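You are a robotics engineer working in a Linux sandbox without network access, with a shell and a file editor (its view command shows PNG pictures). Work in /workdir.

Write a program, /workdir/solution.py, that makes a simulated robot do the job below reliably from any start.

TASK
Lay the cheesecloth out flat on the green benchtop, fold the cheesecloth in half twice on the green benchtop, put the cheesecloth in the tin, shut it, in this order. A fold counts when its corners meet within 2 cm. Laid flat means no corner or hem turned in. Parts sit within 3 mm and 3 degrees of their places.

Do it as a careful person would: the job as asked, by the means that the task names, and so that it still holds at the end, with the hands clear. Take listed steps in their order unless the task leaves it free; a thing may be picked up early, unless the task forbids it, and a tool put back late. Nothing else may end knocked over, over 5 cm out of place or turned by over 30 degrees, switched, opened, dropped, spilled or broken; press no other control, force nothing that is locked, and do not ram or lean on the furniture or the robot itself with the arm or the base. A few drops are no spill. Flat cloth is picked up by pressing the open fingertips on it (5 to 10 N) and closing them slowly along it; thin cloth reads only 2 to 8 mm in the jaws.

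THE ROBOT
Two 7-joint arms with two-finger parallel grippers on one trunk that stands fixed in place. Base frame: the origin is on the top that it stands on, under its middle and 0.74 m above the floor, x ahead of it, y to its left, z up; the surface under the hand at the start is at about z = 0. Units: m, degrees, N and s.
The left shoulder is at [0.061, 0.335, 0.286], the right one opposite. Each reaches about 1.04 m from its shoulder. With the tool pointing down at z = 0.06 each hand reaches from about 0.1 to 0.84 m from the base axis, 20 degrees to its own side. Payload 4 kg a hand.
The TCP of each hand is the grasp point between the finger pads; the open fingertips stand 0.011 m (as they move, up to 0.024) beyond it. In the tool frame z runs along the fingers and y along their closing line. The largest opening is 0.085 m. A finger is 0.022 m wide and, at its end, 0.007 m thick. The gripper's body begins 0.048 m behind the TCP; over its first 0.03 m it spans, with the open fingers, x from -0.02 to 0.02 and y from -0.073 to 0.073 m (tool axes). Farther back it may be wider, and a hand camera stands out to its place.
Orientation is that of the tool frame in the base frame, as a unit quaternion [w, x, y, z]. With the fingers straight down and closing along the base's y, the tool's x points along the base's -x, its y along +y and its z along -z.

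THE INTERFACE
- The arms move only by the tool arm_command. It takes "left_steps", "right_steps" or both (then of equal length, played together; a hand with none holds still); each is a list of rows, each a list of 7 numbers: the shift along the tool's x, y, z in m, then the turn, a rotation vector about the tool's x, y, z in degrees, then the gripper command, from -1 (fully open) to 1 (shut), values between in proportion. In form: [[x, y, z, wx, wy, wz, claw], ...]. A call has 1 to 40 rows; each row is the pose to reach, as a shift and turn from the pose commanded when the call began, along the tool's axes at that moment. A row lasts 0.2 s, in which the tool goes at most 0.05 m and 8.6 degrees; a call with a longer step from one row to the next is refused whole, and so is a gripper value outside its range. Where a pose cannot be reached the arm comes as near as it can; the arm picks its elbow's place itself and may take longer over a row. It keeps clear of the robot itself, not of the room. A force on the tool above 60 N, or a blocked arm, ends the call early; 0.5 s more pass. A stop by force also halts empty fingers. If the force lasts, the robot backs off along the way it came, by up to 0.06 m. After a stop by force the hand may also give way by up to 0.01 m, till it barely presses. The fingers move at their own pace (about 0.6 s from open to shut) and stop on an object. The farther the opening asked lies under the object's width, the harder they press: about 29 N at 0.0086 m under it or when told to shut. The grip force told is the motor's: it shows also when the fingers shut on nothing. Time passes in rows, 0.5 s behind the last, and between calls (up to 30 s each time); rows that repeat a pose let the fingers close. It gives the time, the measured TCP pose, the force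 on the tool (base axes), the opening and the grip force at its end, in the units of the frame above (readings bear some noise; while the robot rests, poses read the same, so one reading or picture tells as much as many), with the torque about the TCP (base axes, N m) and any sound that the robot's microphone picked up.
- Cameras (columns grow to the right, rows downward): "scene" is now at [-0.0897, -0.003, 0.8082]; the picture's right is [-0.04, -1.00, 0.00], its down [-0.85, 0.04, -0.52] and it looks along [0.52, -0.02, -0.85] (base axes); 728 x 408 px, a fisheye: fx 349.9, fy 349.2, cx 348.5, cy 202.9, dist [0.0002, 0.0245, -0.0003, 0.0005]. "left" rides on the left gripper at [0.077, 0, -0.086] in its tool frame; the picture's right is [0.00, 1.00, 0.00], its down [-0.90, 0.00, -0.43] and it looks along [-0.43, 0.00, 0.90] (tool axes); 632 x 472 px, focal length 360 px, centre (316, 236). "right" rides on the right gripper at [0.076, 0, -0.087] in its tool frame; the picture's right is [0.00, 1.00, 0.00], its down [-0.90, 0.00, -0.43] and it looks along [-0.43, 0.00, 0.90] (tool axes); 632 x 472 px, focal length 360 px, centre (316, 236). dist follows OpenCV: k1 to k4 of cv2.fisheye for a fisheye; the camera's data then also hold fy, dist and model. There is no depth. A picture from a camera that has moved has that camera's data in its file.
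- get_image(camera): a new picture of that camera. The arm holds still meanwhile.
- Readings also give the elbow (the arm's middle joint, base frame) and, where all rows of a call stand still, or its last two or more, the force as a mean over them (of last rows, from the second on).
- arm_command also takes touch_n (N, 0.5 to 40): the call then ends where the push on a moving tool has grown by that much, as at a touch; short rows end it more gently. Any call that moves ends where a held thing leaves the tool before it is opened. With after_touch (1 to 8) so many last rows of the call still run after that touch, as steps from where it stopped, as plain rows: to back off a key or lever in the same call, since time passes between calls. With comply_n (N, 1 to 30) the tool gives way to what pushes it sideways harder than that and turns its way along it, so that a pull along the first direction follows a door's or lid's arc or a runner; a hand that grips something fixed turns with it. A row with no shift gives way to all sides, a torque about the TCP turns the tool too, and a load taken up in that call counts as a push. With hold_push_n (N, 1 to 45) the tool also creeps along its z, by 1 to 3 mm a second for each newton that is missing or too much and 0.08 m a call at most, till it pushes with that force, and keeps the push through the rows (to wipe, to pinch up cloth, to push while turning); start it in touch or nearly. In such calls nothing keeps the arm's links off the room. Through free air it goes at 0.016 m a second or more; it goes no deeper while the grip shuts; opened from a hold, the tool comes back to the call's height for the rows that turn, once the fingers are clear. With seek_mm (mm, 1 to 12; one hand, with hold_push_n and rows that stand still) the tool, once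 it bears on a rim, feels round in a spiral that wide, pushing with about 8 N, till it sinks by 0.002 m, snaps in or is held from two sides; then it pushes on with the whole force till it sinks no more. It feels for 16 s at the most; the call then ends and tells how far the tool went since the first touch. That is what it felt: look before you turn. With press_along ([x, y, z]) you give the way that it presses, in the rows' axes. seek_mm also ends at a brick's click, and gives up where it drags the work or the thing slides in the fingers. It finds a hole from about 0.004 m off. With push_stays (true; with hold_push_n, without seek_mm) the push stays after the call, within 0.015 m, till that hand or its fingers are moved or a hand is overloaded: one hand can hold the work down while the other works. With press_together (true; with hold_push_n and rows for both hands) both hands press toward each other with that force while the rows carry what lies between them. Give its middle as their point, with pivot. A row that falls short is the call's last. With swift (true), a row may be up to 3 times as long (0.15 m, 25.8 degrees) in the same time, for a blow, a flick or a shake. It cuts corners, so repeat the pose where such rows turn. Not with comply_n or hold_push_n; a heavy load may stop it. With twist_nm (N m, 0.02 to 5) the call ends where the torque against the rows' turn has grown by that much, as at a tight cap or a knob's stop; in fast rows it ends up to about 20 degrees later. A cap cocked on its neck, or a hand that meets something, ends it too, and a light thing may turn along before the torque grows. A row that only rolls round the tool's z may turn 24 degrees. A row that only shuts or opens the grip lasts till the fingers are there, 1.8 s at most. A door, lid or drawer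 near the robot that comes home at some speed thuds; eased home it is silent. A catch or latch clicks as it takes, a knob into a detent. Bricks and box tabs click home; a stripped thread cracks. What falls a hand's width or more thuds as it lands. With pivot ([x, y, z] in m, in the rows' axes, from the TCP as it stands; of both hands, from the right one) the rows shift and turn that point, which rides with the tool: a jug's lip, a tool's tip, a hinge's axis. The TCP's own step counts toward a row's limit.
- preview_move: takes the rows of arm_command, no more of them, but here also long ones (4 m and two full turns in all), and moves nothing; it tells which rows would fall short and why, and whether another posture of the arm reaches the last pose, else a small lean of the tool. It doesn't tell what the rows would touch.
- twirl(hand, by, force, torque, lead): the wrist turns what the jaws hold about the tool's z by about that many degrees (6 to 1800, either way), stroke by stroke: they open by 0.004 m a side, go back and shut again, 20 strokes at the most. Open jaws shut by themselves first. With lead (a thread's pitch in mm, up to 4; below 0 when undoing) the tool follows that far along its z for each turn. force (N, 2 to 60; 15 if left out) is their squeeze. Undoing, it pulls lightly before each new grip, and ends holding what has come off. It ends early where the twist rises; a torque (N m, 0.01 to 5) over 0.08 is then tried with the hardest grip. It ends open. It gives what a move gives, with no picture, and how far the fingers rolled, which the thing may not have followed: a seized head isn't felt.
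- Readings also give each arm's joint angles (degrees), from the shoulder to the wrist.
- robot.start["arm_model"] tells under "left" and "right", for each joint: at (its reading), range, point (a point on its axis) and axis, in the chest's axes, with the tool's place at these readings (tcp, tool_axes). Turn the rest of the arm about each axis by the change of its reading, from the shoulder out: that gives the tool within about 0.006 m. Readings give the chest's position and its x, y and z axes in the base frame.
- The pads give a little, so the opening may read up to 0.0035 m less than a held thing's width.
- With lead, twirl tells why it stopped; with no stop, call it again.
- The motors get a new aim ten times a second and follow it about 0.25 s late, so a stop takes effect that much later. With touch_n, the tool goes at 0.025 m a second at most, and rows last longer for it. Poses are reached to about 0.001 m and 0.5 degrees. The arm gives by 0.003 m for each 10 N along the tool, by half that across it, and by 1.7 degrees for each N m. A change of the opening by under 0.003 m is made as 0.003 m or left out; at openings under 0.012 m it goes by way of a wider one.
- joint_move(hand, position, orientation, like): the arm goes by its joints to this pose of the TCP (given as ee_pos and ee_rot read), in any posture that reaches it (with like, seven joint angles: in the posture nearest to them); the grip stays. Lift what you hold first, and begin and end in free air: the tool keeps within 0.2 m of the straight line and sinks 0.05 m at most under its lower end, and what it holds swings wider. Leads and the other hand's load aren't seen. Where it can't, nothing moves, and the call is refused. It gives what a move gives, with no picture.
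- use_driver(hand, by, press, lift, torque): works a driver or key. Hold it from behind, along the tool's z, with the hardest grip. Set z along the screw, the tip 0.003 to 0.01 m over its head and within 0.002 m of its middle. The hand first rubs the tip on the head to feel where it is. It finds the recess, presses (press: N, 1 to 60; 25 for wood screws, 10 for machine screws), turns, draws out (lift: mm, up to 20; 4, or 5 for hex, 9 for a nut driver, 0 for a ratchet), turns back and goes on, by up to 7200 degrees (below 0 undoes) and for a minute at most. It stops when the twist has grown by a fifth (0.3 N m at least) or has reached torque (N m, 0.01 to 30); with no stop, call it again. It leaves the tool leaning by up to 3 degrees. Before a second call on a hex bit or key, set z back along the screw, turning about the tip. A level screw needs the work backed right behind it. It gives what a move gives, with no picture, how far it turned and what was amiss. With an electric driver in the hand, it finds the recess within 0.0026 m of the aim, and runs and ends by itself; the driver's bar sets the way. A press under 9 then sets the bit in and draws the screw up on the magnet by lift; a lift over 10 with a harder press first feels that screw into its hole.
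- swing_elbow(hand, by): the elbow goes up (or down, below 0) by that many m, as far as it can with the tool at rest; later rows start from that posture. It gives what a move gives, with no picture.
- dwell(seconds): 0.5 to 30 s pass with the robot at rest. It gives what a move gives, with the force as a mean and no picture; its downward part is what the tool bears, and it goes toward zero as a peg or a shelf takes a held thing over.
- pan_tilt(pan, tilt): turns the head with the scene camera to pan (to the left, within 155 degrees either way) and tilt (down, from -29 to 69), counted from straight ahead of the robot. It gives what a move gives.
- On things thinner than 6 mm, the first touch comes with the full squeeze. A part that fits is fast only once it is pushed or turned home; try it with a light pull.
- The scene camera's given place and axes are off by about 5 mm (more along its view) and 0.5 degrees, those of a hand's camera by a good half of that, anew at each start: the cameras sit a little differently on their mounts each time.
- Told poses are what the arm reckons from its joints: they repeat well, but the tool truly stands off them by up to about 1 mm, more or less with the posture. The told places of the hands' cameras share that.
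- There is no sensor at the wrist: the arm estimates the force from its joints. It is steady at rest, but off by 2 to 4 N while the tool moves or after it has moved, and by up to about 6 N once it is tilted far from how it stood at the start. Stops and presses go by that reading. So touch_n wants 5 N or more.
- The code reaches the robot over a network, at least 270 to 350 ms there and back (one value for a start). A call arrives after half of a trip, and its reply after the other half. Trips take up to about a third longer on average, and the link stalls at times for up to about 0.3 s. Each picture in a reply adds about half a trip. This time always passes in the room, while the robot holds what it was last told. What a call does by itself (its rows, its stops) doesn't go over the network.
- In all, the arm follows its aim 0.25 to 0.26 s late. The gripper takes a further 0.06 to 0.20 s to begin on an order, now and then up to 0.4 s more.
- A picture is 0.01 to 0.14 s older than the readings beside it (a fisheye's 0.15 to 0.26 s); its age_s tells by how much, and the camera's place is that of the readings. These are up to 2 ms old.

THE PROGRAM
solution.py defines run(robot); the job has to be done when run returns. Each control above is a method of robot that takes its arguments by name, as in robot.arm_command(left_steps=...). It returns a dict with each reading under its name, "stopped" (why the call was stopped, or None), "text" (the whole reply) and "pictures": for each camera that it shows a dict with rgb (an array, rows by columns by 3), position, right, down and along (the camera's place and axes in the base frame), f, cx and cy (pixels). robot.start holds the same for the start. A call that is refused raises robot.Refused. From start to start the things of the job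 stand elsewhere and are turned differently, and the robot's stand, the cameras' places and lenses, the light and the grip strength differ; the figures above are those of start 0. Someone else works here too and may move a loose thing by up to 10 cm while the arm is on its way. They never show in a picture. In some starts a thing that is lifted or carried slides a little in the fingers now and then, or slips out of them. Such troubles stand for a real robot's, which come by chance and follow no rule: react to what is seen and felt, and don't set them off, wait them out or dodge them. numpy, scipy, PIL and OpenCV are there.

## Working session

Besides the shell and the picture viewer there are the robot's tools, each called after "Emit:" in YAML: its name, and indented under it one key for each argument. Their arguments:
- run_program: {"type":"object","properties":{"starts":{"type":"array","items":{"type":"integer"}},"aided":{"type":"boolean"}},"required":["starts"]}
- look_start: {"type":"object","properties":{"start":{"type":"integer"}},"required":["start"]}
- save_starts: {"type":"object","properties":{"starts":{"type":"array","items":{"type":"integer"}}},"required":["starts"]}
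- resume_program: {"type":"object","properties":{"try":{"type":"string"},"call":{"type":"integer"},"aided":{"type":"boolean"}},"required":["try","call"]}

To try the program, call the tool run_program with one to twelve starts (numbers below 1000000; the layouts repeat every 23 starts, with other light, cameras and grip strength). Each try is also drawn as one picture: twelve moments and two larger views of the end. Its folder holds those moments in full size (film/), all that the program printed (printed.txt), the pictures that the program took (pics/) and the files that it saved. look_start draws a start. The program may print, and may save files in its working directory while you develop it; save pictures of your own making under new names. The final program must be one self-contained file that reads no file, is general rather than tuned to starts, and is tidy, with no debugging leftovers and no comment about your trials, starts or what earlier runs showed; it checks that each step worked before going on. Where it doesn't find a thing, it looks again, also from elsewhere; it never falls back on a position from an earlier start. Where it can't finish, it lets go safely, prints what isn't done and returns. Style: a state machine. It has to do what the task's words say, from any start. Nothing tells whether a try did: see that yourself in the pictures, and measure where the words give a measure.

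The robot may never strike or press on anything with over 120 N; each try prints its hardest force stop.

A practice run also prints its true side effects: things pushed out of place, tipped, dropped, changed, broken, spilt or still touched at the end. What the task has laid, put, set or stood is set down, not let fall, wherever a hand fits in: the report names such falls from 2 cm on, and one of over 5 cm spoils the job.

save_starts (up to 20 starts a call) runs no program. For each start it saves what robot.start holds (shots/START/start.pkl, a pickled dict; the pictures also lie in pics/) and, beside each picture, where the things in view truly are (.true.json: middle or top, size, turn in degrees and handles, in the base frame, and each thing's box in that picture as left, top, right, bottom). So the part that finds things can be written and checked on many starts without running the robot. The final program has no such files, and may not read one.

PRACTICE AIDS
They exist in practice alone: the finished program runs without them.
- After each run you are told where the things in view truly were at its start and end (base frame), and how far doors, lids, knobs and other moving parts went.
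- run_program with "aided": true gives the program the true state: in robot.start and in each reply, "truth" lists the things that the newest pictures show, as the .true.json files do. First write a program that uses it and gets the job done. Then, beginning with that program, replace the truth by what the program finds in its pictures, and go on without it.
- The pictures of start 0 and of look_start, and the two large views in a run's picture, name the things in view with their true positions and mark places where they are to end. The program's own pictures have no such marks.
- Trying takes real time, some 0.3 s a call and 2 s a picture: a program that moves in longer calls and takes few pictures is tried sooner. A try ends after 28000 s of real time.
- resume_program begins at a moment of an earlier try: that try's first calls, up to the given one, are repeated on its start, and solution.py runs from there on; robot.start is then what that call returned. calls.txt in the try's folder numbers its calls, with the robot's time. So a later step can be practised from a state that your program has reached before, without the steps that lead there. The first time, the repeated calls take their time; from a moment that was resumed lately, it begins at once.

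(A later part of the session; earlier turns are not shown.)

View /tmp/m.png

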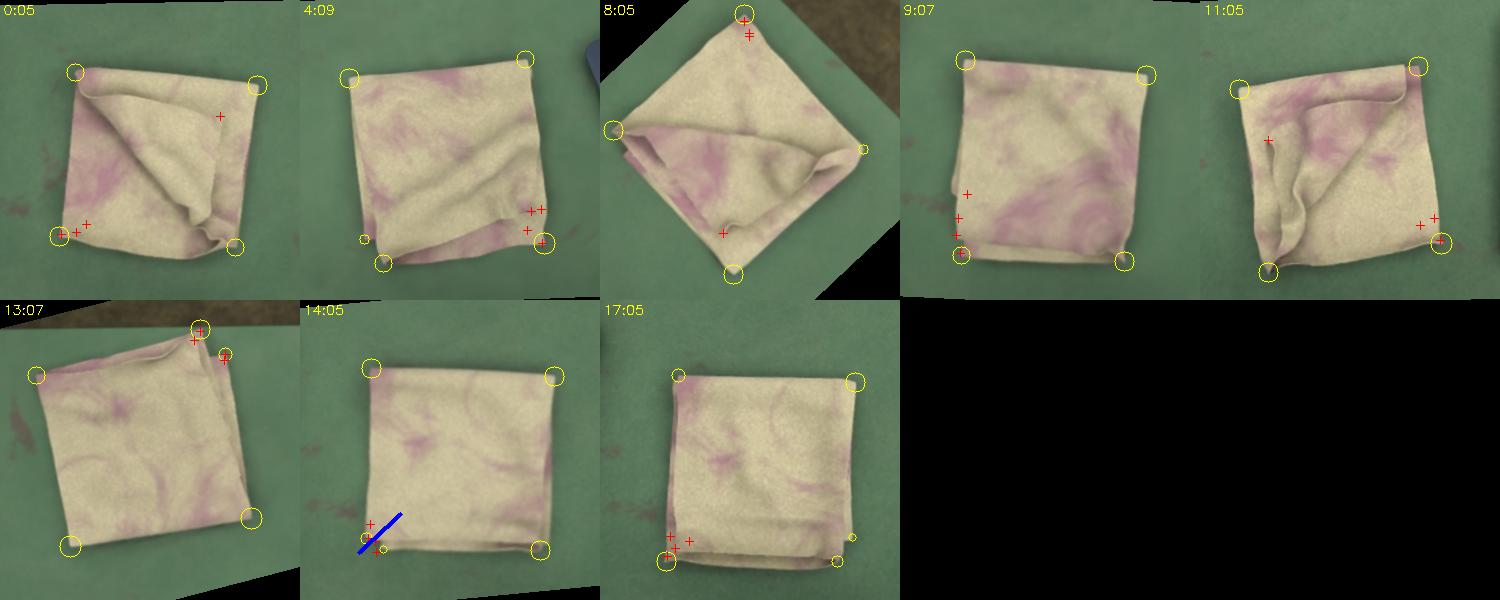

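```bash
cd /workdir; wc -l src/*; cat src/1_base.py src/2_see.py
```

```text
  437 src/1_base.py
  480 src/2_see.py
  329 src/3_plan.py
  501 src/4_job.py
 1747 total
"""Lay the cheesecloth flat, fold it in half twice, put it in the tin and shut the tin.

The job is a state machine (class Job). Every state looks, acts, looks again and names the
next state from what it saw. Lengths are in metres and angles in degrees, in the base frame.
"""
import itertools
import math
import re
from collections import Counter
from contextlib import suppress
from dataclasses import dataclass, replace

import cv2
import numpy as np
from scipy.optimize import least_squares
from scipy.spatial.transform import Rotation

# The things
CLOTH = 0.35
TIN, TIN_RIM, TIN_FLOOR = 0.244, 0.045, 0.004
LID, LID_PLATE, LID_PLUG = 0.248, 0.011, 0.008
KNOB = 0.036

# The robot
HANDS = ("left", "right")
SIDE = {"left": 1.0, "right": -1.0}
SHOULDER = {hand: np.array([0.06, 0.33 * SIDE[hand], 0.286]) for hand in HANDS}
UPPER_ARM, FOREARM, HAND_LENGTH = 0.421, 0.314, 0.333
FINGERTIP = 0.024
WIDE = 0.085
CAMERA_MOUNT = np.array([0.077, 0.0, -0.086])
CAMERA_LEAN = 12.5
FINGER_ROW = 0.595
# Balls that cover a hand (tool axes, from the fingertips) and the fixed posts: x, y, z, radius
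HAND_BALLS = np.array([[0, 0.04, -0.08, 0.03], [0, -0.04, -0.08, 0.03], [0, 0, -0.14, 0.045],
                       [0.08, 0, -0.115, 0.03], [0, 0, -0.23, 0.05], [0, 0, -0.33, 0.055]])
POST_BALLS = np.array([[-0.11 * z, 0, z, 0.06] for z in np.arange(0, 0.7, 0.04)]
                      + [[*SHOULDER[hand][:2], z, 0.055] for hand in HANDS for z in np.arange(0, 0.33, 0.04)])


class Setback(Exception):
    """A step did not go as planned; the job looks again and carries on."""


class Lost(Setback):
    """A thing is not where it was last seen."""


class Stuck(Exception):
    """The job cannot be finished."""


# ---------------------------------------------------------------- plane geometry

def length(v):
    return float(np.linalg.norm(v))


def unit(v):
    return np.asarray(v, float) / (length(v) + 1e-12)


def heading(v):
    return math.degrees(math.atan2(v[1], v[0]))


def direction(angle):
    return np.array([math.cos(math.radians(angle)), math.sin(math.radians(angle))])


def leftward(v):
    return np.array([-v[1], v[0]])


def wrap(angle, period=360.0):
    return (angle + period / 2) % period - period / 2


def ramp(value, good, bad):
    """0 at or beyond the good value, 1 at the bad one, and more past it."""
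    return max(0.0, (value - good) / (bad - good))


def square(centre, yaw, size):
    return np.array([centre + direction(yaw + 45 + 90 * k) * size / math.sqrt(2) for k in range(4)])


def sides(polygon):
    return zip(polygon, np.roll(polygon, -1, axis=0))


def depth_inside(polygon, points):
    """How far the points lie inside a convex anticlockwise polygon; below 0 outside it."""
    return np.min([(np.asarray(points) - a) @ leftward(unit(b - a)) for a, b in sides(polygon)], axis=0)


def clearance(first, second):
    """The gap between two convex anticlockwise polygons; below 0 where they overlap."""
    return max(-((other - a) @ leftward(unit(b - a))).max()
               for one, other in ((first, second), (second, first)) for a, b in sides(one))


def anticlockwise(polygon):
    polygon = np.asarray(polygon, float)
    return polygon if cv2.contourArea(polygon.astype(np.float32), True) > 0 else polygon[::-1]


def bounding_rectangle(points):
    return anticlockwise(cv2.boxPoints(cv2.minAreaRect((np.asarray(points) * 1000).astype(np.float32))) / 1000)


@dataclass
class Box:
    """The tin or the lid: a square, with the height and the slope of its top."""
    centre: np.ndarray
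    yaw: float
    size: float
    z: float
    slope: tuple = (0.0, 0.0)

    def outline(self, margin=0.0):
        return square(self.centre, self.yaw, self.size + 2 * margin)

    def tilt(self):
        return math.degrees(math.atan(length(self.slope)))


# ---------------------------------------------------------------- poses and reach

@dataclass
class Pose:
    """Where the shut fingertips are, how the hand is turned, and how wide it is open.

    The fingers close across yaw and the camera looks toward it. The wrist leans toward
    the lean vector, by its length in degrees.
    """
    xy: np.ndarray
    z: float
    yaw: float
    gap: float
    lean: tuple = (0.0, 0.0)

    def but(self, **changes):
        return replace(self, **changes)

    def shifted(self, by, **changes):
        return replace(self, xy=self.xy + by, **changes)

    def axes(self):
        cos, sin = direction(self.yaw)
        tip_over = cv2.Rodrigues(np.radians([-self.lean[1], self.lean[0], 0.0]))[0]
        return tip_over @ np.array([[-cos, -sin, 0], [-sin, cos, 0], [0, 0, -1]])

    def tip(self):
        return np.array([*self.xy, self.z])

    def tcp(self):
        return self.tip() - FINGERTIP * self.axes()[:, 2]

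    def wrist(self):
        return self.tip() - HAND_LENGTH * self.axes()[:, 2]

    def balls(self):
        return np.column_stack([self.tip() + HAND_BALLS[:, :3] @ self.axes().T, HAND_BALLS[:, 3]])


def retreat(gap):
    """How far the fingertips draw back as they open."""
    return 0.013 * (gap / WIDE) ** 2.3


def between(start, end, share, pivot=None):
    """The pose at that share of the way: on a line, or on an arc round the pivot."""
    def mix(a, b):
        return np.asarray(a, float) * (1 - share) + np.asarray(b, float) * share
    xy = mix(start.xy, end.xy)
    if pivot is not None:
        a, b = start.xy - pivot, end.xy - pivot
        xy = pivot + mix(length(a), length(b)) * direction(mix(heading(a), heading(b)))
    return Pose(xy, float(mix(start.z, end.z)), float(mix(start.yaw, end.yaw)), end.gap, mix(start.lean, end.lean))


def easiest_yaw(hand, xy):
    """The yaw that puts the last joint in the middle of its range."""
    return heading(xy - SHOULDER[hand][:2]) - 180


def yaw_choices(hand, xy, yaw, period):
    """All yaws within the last joint's range that equal this one up to the period."""
    middle = easiest_yaw(hand, xy)
    first = middle - 170 + (yaw - middle + 170) % period
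    return list(np.arange(first, middle + 170, period))


def elbow_of(hand, wrist):
    """Where the elbow is when it stands as high as it can."""
    reach = wrist - SHOULDER[hand]
    span, radius = length(reach), length(reach[:2])
    cos = (UPPER_ARM ** 2 + span ** 2 - FOREARM ** 2) / (2 * UPPER_ARM * span)
    pitch = math.atan2(reach[2], radius) + math.acos(max(-1.0, min(1.0, cos)))
    return SHOULDER[hand] + UPPER_ARM * np.array([*(unit(reach[:2]) * math.cos(pitch)), math.sin(pitch)])


def angle_between(first, second):
    return math.degrees(math.acos(np.clip(unit(first) @ unit(second), -1, 1)))


def plain_posture(hand, pose):
    """The joint angles for a pose with the elbow up and the arm in one upright plane."""
    wrist = pose.wrist()
    elbow, out = elbow_of(hand, wrist), unit(wrist[:2] - SHOULDER[hand][:2])
    upper = elbow - SHOULDER[hand]
    return [-SIDE[hand] * heading(out), heading((upper[2], upper[:2] @ out)), 0.0, angle_between(upper, wrist - elbow),
            0.0, angle_between(wrist - elbow, pose.tip() - wrist), SIDE[hand] * float(easiest_yaw(hand, wrist[:2]) - pose.yaw)]


def limb_balls(*joints):
    return np.array([[*point, 0.05] for a, b in zip(joints, joints[1:]) for point in np.linspace(a, b, 10)])


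def ball_gap(first, second):
    apart = np.linalg.norm(first[:, None, :3] - second[None, :, :3], axis=2)
    return float((apart - first[:, None, 3] - second[None, :, 3]).min())


def strain(hand, pose):
    """How hard a pose is for the arm: 0 is easy, and over 1 is out of reach."""
    wrist = pose.wrist()
    reach = wrist - SHOULDER[hand]
    bend = angle_between(wrist - elbow_of(hand, wrist), pose.tip() - wrist)
    roll = abs(pose.yaw - easiest_yaw(hand, wrist[:2]))
    return max(ramp(length(reach), 0.275, 0.25), ramp(length(reach), 0.68, 0.725), ramp(length(reach[:2]), 0.22, 0.12),
               ramp(bend, 104, 115), ramp(roll, 135, 166), ramp(ball_gap(pose.balls(), POST_BALLS), 0.055, 0.02))


def arm_balls(hand, pose):
    return np.vstack([pose.balls(), limb_balls(SHOULDER[hand], elbow_of(hand, pose.wrist()), pose.wrist())])


def crowding(first, second):
    """How near the balls of two arms come to each other: 0 is well apart, and over 1 too near."""
    return ramp(ball_gap(first, second), 0.08, 0.035)


def total(costs):
    """The cost of several demands together; without end where one of them cannot be met."""
    return sum(cost ** 2 for cost in costs) if max(costs) < 1 else math.inf


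def eased(hand, pose, level_fingers=True):
    """The pose, leaned as far as helps the arm, and its cost. Level fingers keep equal height."""
    best = strain(hand, pose), pose
    way = direction(pose.yaw) if level_fingers else unit(pose.xy - SHOULDER[hand][:2])
    for angle in (5, -5, 10, -10, 15, -15, 20, -20):
        if best[0] <= abs(angle) * 0.015:
            break
        leaned = pose.but(lean=np.add(pose.lean, way * angle))
        cost = strain(hand, leaned) + abs(angle) * 0.015
        if cost < best[0]:
            best = cost, leaned
    return best


def eased_pair(poses):
    """The poses of both hands, leaned with level fingers as far as helps the arms, and the cost of it all."""
    choices = []
    for hand in HANDS:
        leaned = [(angle, poses[hand].but(lean=np.add(poses[hand].lean, direction(poses[hand].yaw) * angle)))
                  for angle in range(-24, 25, 6)]
        rated = [(strain(hand, pose) + abs(angle) * 0.015, pose) for angle, pose in leaned]
        choices.append([(cost, arm_balls(hand, pose), pose) for cost, pose in rated if cost < 1])
    options = [(total([left[0], right[0], crowding(left[1], right[1])]), {"left": left[2], "right": right[2]})
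               for left, right in itertools.product(*choices)]
    return min(options, key=lambda option: option[0], default=(math.inf, poses))


def easiest(hand, pose, period, level_fingers=True):
    """The eased pose with the best of the yaws that equal this one up to the period, and its cost."""
    return min((eased(hand, pose.but(yaw=yaw), level_fingers) for yaw in yaw_choices(hand, pose.xy, pose.yaw, period)),
               key=lambda option: option[0])


def viewpoint(hand, target, height, yaw=0.0, period=30.0):
    """The easiest pose from which the hand's camera looks straight down on the target, and its cost."""
    options = []
    for choice, lower in itertools.product(yaw_choices(hand, target, yaw, period), (0.0, 0.05, 0.1)):
        pose = Pose(np.zeros(2), 0.0, choice, WIDE, direction(choice) * CAMERA_LEAN)
        camera = pose.tcp() + pose.axes() @ CAMERA_MOUNT
        pose = pose.but(xy=target - camera[:2], z=height - lower - camera[2])
        options.append((strain(hand, pose) + 6 * lower + abs(choice - easiest_yaw(hand, target)) / 1000, pose))
    return min(options, key=lambda option: option[0])


def rest_pose(hand, swing=25):
    """Out of the way: swung to its own side by that angle."""
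    xy = SHOULDER[hand][:2] + 0.38 * direction(swing * SIDE[hand])
    return Pose(xy, 0.22, easiest_yaw(hand, xy) - 0.6 * swing * SIDE[hand], WIDE)


# ---------------------------------------------------------------- motion

@dataclass
class Leg:
    """One stretch of a move: where the hands go, how far a row takes them, and its fewest rows."""
    poses: dict
    step: float = 0.04
    rows: int = 1
    arc: bool = False


class Arms:
    """Moves the hands and keeps their newest readings."""

    def __init__(self, robot):
        self.robot = robot
        self.gap = {hand: WIDE for hand in HANDS}
        self.take(robot.start)

    def take(self, reading):
        self.reading = reading
        self.pose = {hand: self.measured(hand) for hand in HANDS}

    def frame(self, hand):
        w, x, y, z = self.reading[hand + "_ee_rot"]
        return np.array(self.reading[hand + "_ee_pos"]), Rotation.from_quat([x, y, z, w]).as_matrix()

    def measured(self, hand):
        tcp, axes = self.frame(hand)
        tip = tcp + FINGERTIP * axes[:, 2]
        lean = unit(-axes[:2, 2]) * math.degrees(math.acos(min(1.0, -axes[2, 2])))
        upright = cv2.Rodrigues(np.radians([lean[1], -lean[0], 0.0]))[0] @ axes
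        expected = easiest_yaw(hand, tip[:2]) - SIDE[hand] * self.reading[hand + "_joint angles"][6]
        yaw = expected + wrap(heading(-upright[:2, 0]) - expected)
        return Pose(tip[:2], tip[2], yaw, self.gap[hand], lean)

    def opening(self, hand):
        return self.reading[hand + "_opening"]

    def balls(self, hand):
        pose = self.pose[hand]
        return np.vstack([pose.balls(), limb_balls(SHOULDER[hand], self.reading[hand + "_elbow"], pose.wrist())])

    def all(self, hands=HANDS, **changes):
        return {hand: self.pose[hand].but(**changes) for hand in hands}

    def send(self, path, **options):
        """Play up to 40 rows of poses in one call; returns why it stopped, if it did."""
        steps = {}
        for hand in path[0]:
            tcp, axes = self.frame(hand)
            steps[hand + "_steps"] = [
                [*map(float, axes.T @ (row[hand].tcp() - tcp)),
                 *map(float, Rotation.from_matrix(axes.T @ row[hand].axes()).as_rotvec(degrees=True)),
                 1 - 2 * min(row[hand].gap, WIDE) / WIDE] for row in path]
        reading = self.robot.arm_command(**steps, **options)
        last = re.search(r"row (\d+)", reading["stopped"] or "")
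        done = min(int(last.group(1)), len(path)) if last else len(path)
        self.gap.update({hand: pose.gap for hand, pose in path[done - 1].items()})
        self.take(reading)
        return done, reading["stopped"]

    def rows(self, legs):
        """The legs cut into rows, each with the number of its leg."""
        now = {hand: self.pose[hand] for leg in legs for hand in leg.poses}
        path = []
        for number, leg in enumerate(legs):
            goal = {**now, **leg.poses}
            pivot = {hand: SHOULDER[hand][:2] if leg.arc else None for hand in now}
            count = leg.rows
            for hand in leg.poses:
                way = [between(now[hand], goal[hand], k / 6, pivot[hand]).tcp() for k in range(7)]
                turn = abs(goal[hand].yaw - now[hand].yaw) + length(np.subtract(goal[hand].lean, now[hand].lean))
                far = 6 * np.linalg.norm(np.diff(way, axis=0), axis=1).max()
                count = max(count, math.ceil(far / leg.step - 0.05), math.ceil(turn / 8))
            path += [(number, {hand: between(now[hand], goal[hand], k / count, pivot[hand]) for hand in now})
                     for k in range(1, count + 1)]
            now = goal
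        return path

    def move(self, *legs, touch=None, watch=False, within=0.02):
        """Follow the legs. Returns False where a touch, or with watch a lost load, ended it early."""
        legs = [leg if isinstance(leg, Leg) else Leg(leg) for leg in legs]
        goal = {hand: pose for leg in legs for hand, pose in leg.poses.items()}
< truncated lines 390-636 >
...                                       [np.median(offsets), 0.0], loss="cauchy", f_scale=0.002).x
        lines.append((a + start * out, b + (start + slope) * out))
    return np.array([crossing(lines[k - 1], lines[k]) for k in range(4)])


def crossing(first, second):
    (a, b), (c, d) = first, second
    return a + (b - a) * np.linalg.solve(np.column_stack([b - a, c - d]), c - a)[0]


def search_box(view, is_lid, near, reach, z):
    """The best place for the lid or the tin within reach of a point, or None where nothing fits."""
    size = LID if is_lid else TIN
    grid = Grid(near, reach + 0.22, 0.004)
    seen = view.from_above(grid, z)
    own = seen.blue if is_lid else seen.pale
    inside = np.float32(own) - seen.green - (seen.pale if is_lid else seen.blue)
    outside = np.float32(seen.green) - own
    seen_at_all = np.float32(seen.valid)
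    stamp, best = Grid((0.0, 0.0), 0.202, 0.004), (0.0, None)
    allowed = np.linalg.norm(grid.points - near, axis=-1) < reach
    for yaw in np.arange(0, 90, 5.0):
        body = np.float32(stamp.fill(square(np.zeros(2), yaw, size)))
        ring = stamp.fill(square(np.zeros(2), yaw, size + 0.04)) - body
        body, ring = body / body.sum(), ring / ring.sum()
        score = cv2.filter2D(inside, -1, body) + 0.6 * cv2.filter2D(outside, -1, ring)
        score /= 0.3 + 0.7 * cv2.filter2D(seen_at_all, -1, body)
        _, top, _, cell = cv2.minMaxLoc(score * allowed)
        if top > best[0]:
            best = top, Box(grid.world(cell), yaw, size, z)
    return best[1] if best[0] > 0.75 else None


def fit_box(view, guess, is_lid):
    """Fit the rim of the tin, or the lid's plate with its height and slope, to a close picture."""
    colours = view.colours
    own = morph(colours.blue if is_lid else colours.valid & ~colours.green & ~colours.blue, cv2.MORPH_OPEN, 2)
    other = morph(colours.valid & ~own if is_lid else colours.green, cv2.MORPH_OPEN, 2)
    border = (own & morph(other, cv2.MORPH_DILATE, 1)) | (other & morph(own, cv2.MORPH_DILATE, 1))
    pixels = np.argwhere(border)[:, ::-1].astype(float)

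    def box_of(p):
        return replace(guess, centre=p[:2], yaw=math.degrees(p[2]), z=p[3], slope=p[4:6])

    def local(p, chosen):
        box = box_of(p)
        places = view.on_plane(chosen, box.z, box.slope, box.centre) - box.centre
        ahead = direction(box.yaw)
        return np.column_stack([places @ way * math.hypot(1, way @ box.slope) for way in (ahead, leftward(ahead))])

    def misfit(p, chosen):
        freedom = np.array([0.02, 0.02, 0.02]) if is_lid else np.array([20.0, 20.0, 20.0])
        return np.append(np.abs(local(p, chosen)).max(axis=1) - guess.size / 2, (p[3:] - [guess.z, 0, 0]) * freedom)

    p = np.array([*guess.centre, math.radians(guess.yaw), guess.z, 0.0, 0.0])
    for band in (0.03, 0.012, 0.004, 0.003):
        place = np.abs(local(p, pixels))
        chosen = pixels[(np.abs(place.max(axis=1) - guess.size / 2) < band) & (place.min(axis=1) < 0.105)]
        if len(chosen) < 150:
            return None
        p = least_squares(misfit, p, args=(chosen,), loss="soft_l1", f_scale=band / 5, x_scale="jac").x
    place = local(p, chosen)
    on_each_axis = [np.sum(np.abs(place[:, k]) > np.abs(place[:, 1 - k])) for k in (0, 1)]
    return box_of(p) if min(on_each_axis) > 60 else None


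# ---------------------------------------------------------------- finding the cloth

@dataclass
class Tip:
    """A point of the cloth's outline that may be a corner."""
    xy: np.ndarray
    inward: float
    opening: float
    arc: float
    merit: float


class Cloth:
    """The cloth's silhouette in one picture."""

    def __init__(self, grid, seen, contour):
        self.grid, self.seen = grid, seen
        points = anticlockwise(grid.world(contour))
        self.mask = grid.fill(points)
        self.area = cv2.contourArea(points.astype(np.float32))
        self.centre = grid.points[self.mask].mean(axis=0)
        self.whole = not (morph(self.mask, cv2.MORPH_DILATE, 3) & ~seen.valid).any()
        run = np.append(0, np.cumsum([length(b - a) for a, b in sides(points)]))
        even = np.arange(0, run[-1], 0.002)
        points = np.column_stack([np.interp(even, run[:-1], points[:, k], period=run[-1]) for k in (0, 1)])
        self.outline = (np.roll(points, 1, axis=0) + points + np.roll(points, -1, axis=0)) / 3
        self.girth = 0.002 * len(self.outline)

    def angles(self, span):
        """At each point of the outline, the heading of the stretch ahead and the inner angle."""
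        ahead, behind = (np.roll(self.outline, shift, axis=0) - self.outline for shift in (-span, span))
        forward = np.degrees(np.arctan2(ahead[:, 1], ahead[:, 0]))
        return forward, (np.degrees(np.arctan2(behind[:, 1], behind[:, 0])) - forward) % 360

    def tips(self):
        """The points where the outline juts out; sharp right angles have the most merit."""
        (_, fine), (forward, middle), (_, coarse) = (self.angles(span) for span in (4, 12, 24))
        blend, found = (fine + middle) / 2, []
        for k in np.flatnonzero(middle < 150):
            if blend[k] <= blend.take(range(k - 8, k + 9), mode="wrap").min():
                merit = 1 - ramp(fine[k], 110, 175) - abs(middle[k] - 92) / 120 - abs(coarse[k] - 90) / 150
                found.append(Tip(self.outline[k], forward[k] + middle[k] / 2, middle[k], 0.002 * k, merit))
        return sorted(found, key=lambda tip: -tip.merit)

    def corners(self):
        """The corners of the four-sided figure that fits the outline, from the hems next to them."""
        corners = bounding_rectangle(self.outline)
        for band, stretch in ((0.04, 1.0), (0.015, 1.0), (0.007, 0.13)):
            hems = []
            for a, b in sides(corners):
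                ahead = unit(b - a)
                along, across = (self.outline - a) @ ahead, (self.outline - a) @ leftward(ahead)
                near = (np.abs(across) < band) & (along > 0.025) & (along < length(b - a) - 0.025)
                hems.append([self.line(near & (np.abs(along - end) < stretch), (a, b)) for end in (0, length(b - a))])
            corners = np.array([crossing(hems[k - 1][1], hems[k][0]) for k in range(4)])
        return corners

    def line(self, chosen, otherwise):
        if chosen.sum() < 15:
            return otherwise
        fit = cv2.fitLine(np.float32(self.outline[chosen] * 1000), cv2.DIST_L1, 0, 0.01, 0.01)[:, 0]
        return fit[2:] / 1000, fit[2:] / 1000 + fit[:2]

    def blunting(self, corners):
        """How far each of these corners lies from the outline."""
        return np.array([np.linalg.norm(self.outline - corner, axis=1).min() for corner in corners])

    def waviness(self, corners):
        """How far the outline strays from the four-sided figure."""
        return float(np.abs(depth_inside(corners, self.outline)).max())

    def shaped(self, long_side, short_side):
        """The corners if the silhouette is a rectangle, but for turned corners, with sides in these ranges."""
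        if not self.whole or self.area < 0.9 * long_side[0] * short_side[0]:
            return None
        try:
            corners = self.corners()
        except np.linalg.LinAlgError:
            return None
        lengths = np.array([length(b - a) for a, b in sides(corners)])
        lengths = lengths if lengths[::2].sum() > lengths[1::2].sum() else np.roll(lengths, 1)
        sized = all(low < side < high for side, (low, high) in zip(lengths, (long_side, short_side) * 2))
        skew = abs(length(corners[0] - corners[2]) - length(corners[1] - corners[3]))
        return corners if sized and skew < 0.03 and self.blunting(corners).max() < 0.045 else None

    def flaws(self, corners):
        """Where the outline falls short of the rectangle: points on the rectangle, with the outward heading."""
        found = [(corner, heading(unit(corner - corners[k - 1]) + unit(corner - corners[(k + 1) % 4])))
                 for k, corner in enumerate(corners) if self.blunting(corners)[k] > 0.012]
        for a, b in sides(corners):
            hem = np.linspace(a + 0.04 * unit(b - a), b - 0.04 * unit(b - a), 30)
            missing = self.blunting(hem)
            if missing.max() > 0.011:
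                found.append((hem[missing.argmax()], heading(b - a) - 90))
        return found

    def creases(self, margin):
        """Where the cloth shades itself, more than the margin inside its outline."""
        light = cv2.GaussianBlur(np.ascontiguousarray(self.seen.light), (0, 0), 1.2)
        shade = cv2.morphologyEx(light, cv2.MORPH_BLACKHAT, disc(10))
        return self.grid.points[(shade > 0.13) & morph(self.mask, cv2.MORPH_ERODE, margin / self.grid.step)]


def find_cloth(view, grid, bench, boxes, z=0.002):
    """The largest pale thing on the benchtop that is none of the boxes."""
    seen = view.from_above(grid, z)
    cell = 0.001 / grid.step
    free = morph(grid.fill(bench), cv2.MORPH_DILATE, 4 * cell) | (seen.light > 0.4)
    free &= depth_inside(bench, grid.points) > -0.12
    for box in boxes:
        free &= ~grid.fill(view.cover(box, 0.005))
    core = morph(seen.pale & free, cv2.MORPH_OPEN, 2)
    near_core = morph(core, cv2.MORPH_CLOSE, 10 * cell) | morph(core, cv2.MORPH_DILATE, 2 * cell)
    contour = largest_contour(near_core & seen.warm & free & (grid.fill(bench) | seen.pale))
    if contour is None or cv2.contourArea(contour) * grid.step ** 2 < 0.003:
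        return None
    return Cloth(grid, seen, contour)


def find_cloth_in_tin(view, tin):
    """The cloth on the tin's floor, which it is redder or yellower than."""
    grid = Grid(tin.centre, 0.19, 0.001)
    seen = view.from_above(grid, TIN_FLOOR + 0.005)
    floor = grid.fill(tin.outline(-0.008)) & seen.valid
    warmth = cv2.GaussianBlur(seen.not_blue - 1.2 * seen.not_red, (0, 0), 2)
    levels = np.uint8(np.clip(warmth[floor] * 400, 0, 255))
    low, high = np.percentile(levels, (10, 75))
    contour = largest_contour(morph(floor & (warmth * 400 > (low + high) / 2), cv2.MORPH_OPEN, 6))
    if high - low < 14 or contour is None or cv2.contourArea(contour) * grid.step ** 2 < 0.003:
        return None
    return Cloth(grid, seen, contour)


class Eyes:
    """Takes the pictures and keeps track of the benchtop, the tin and the lid."""

    def __init__(self, robot, arms):
        self.robot, self.arms = robot, arms
        self.bench_colour, self.mount = {}, {}
        self.bench = self.tin = self.lid = self.hand = None

    def view(self, camera):
        picture = self.robot.get_image(camera=camera)["pictures"][camera]
        balls = np.vstack([POST_BALLS[POST_BALLS[:, 2] < 0.33], *map(self.arms.balls, HANDS)])
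        view = View(picture, self.bench_colour.get(camera), balls, camera in HANDS)
        view.correct(self.mount.get(camera, np.zeros(6)))
        self.bench_colour.setdefault(camera, view.bench_colour)
        return view

    def overviews(self):
        """Scene pictures with the arms out of the way, from one direction of the head after another."""
        self.arms.travel({hand: rest_pose(hand, 65) for hand in HANDS})
        for pan, tilt in ((0, 62), (30, 55), (-30, 55), (0, 45)):
            self.arms.take(self.robot.pan_tilt(pan=pan, tilt=tilt))
            yield self.view("scene")

    def look_down(self, target, height, yaw=0.0, period=30.0, hand=None):
        """A picture from straight above the target, by the calibrated hand if that reaches."""
        options = {each: viewpoint(each, target, height, yaw, period) for each in ([hand] if hand else HANDS)}
        hand = min(options, key=lambda each: options[each][0] - 0.7 * (each == self.hand))
        self.arms.travel({each: options[each][1] if each == hand else rest_pose(each) for each in HANDS})
        return self.view(hand)

    def survey(self):
        """Find the benchtop, the tin and the lid in the scene camera's pictures."""
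        tin = lid = None
        for view in self.overviews():
            self.bench = find_bench(view) if self.bench is None else self.bench
            if self.bench is not None:
                tin = tin or search_box(view, False, self.bench.mean(axis=0), 0.65, TIN_RIM / 2)
                lid = lid or search_box(view, True, self.bench.mean(axis=0), 0.65, LID_PLATE)
            if lid and self.tin and clearance(lid.outline(), self.tin.outline()) < 0:
                tin = self.tin
            if tin and lid:
                self.tin, self.lid = replace(tin, z=TIN_RIM), lid
                return
        raise Setback("the benchtop, the tin or the lid is not to be seen")

    def calibrate(self):
        """Learn how the camera of the hand nearest to the tin sits, and where the benchtop ends."""
        hand = self.hand = min(HANDS, key=lambda each: abs(length(self.tin.centre - SHOULDER[each][:2]) - 0.4))
        middle = np.array([0.38, 0.08 * SIDE[hand]])
        easy = easiest_yaw(hand, middle)
        views = [self.look_down(middle + shift, height, easy + turn, 360.0, hand) for shift, height, turn in (
            ((0.04, 0.0), 0.55, 85 * SIDE[hand]), ((-0.04, 0.0), 0.38, 0.0), ((0.0, 0.08 * SIDE[hand]), 0.5, -85 * SIDE[hand]))]
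        self.mount[hand] = mount_error(views, [self.tin, self.lid])
        for view in views:
            view.correct(self.mount[hand])
        self.bench = refine_bench(self.bench, views)

    def measure(self, box, is_lid, hand):
        """The tin or the lid as a close picture shows it, and that picture."""
        for _ in range(3):
            view = self.look_down(box.centre, box.z + 0.42, box.yaw, 90.0, hand)
            found = search_box(view, is_lid, box.centre, 0.14, box.z)
            if found is None:
                break
            aimed, box = length(found.centre - box.centre) < 0.04, found
            fitted = fit_box(view, found, is_lid)
            if fitted and aimed:
                lies_flat = is_lid and abs(fitted.z - LID_PLATE) < 0.005 and fitted.tilt() < 1.5
                return replace(fitted, z=LID_PLATE, slope=(0.0, 0.0)) if lies_flat else fitted, view
        raise Lost("the lid is not where it was" if is_lid else "the tin is not where it was")

    def boxes_moved(self, view):
        """Whether bare benchtop shows where the tin or the lid should be."""
        for box in (self.tin, self.lid):
            grid = Grid(box.centre, 0.18, 0.004)
            if view.from_above(grid, box.z).green[grid.fill(box.outline(-0.02))].mean() > 0.04:
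                return True
        return False

    def cloth_in(self, view, centre, reach, step):
        return find_cloth(view, Grid(centre, reach, step), self.bench, [self.tin, self.lid])

    def search_cloth(self):
        """Where the scene camera sees the cloth on the benchtop, or None."""
        for view in self.overviews():
            cloth = self.cloth_in(view, self.bench.mean(axis=0), 0.75, 0.002)
            if cloth and cloth.area > 0.008:
                return cloth
        return None
```

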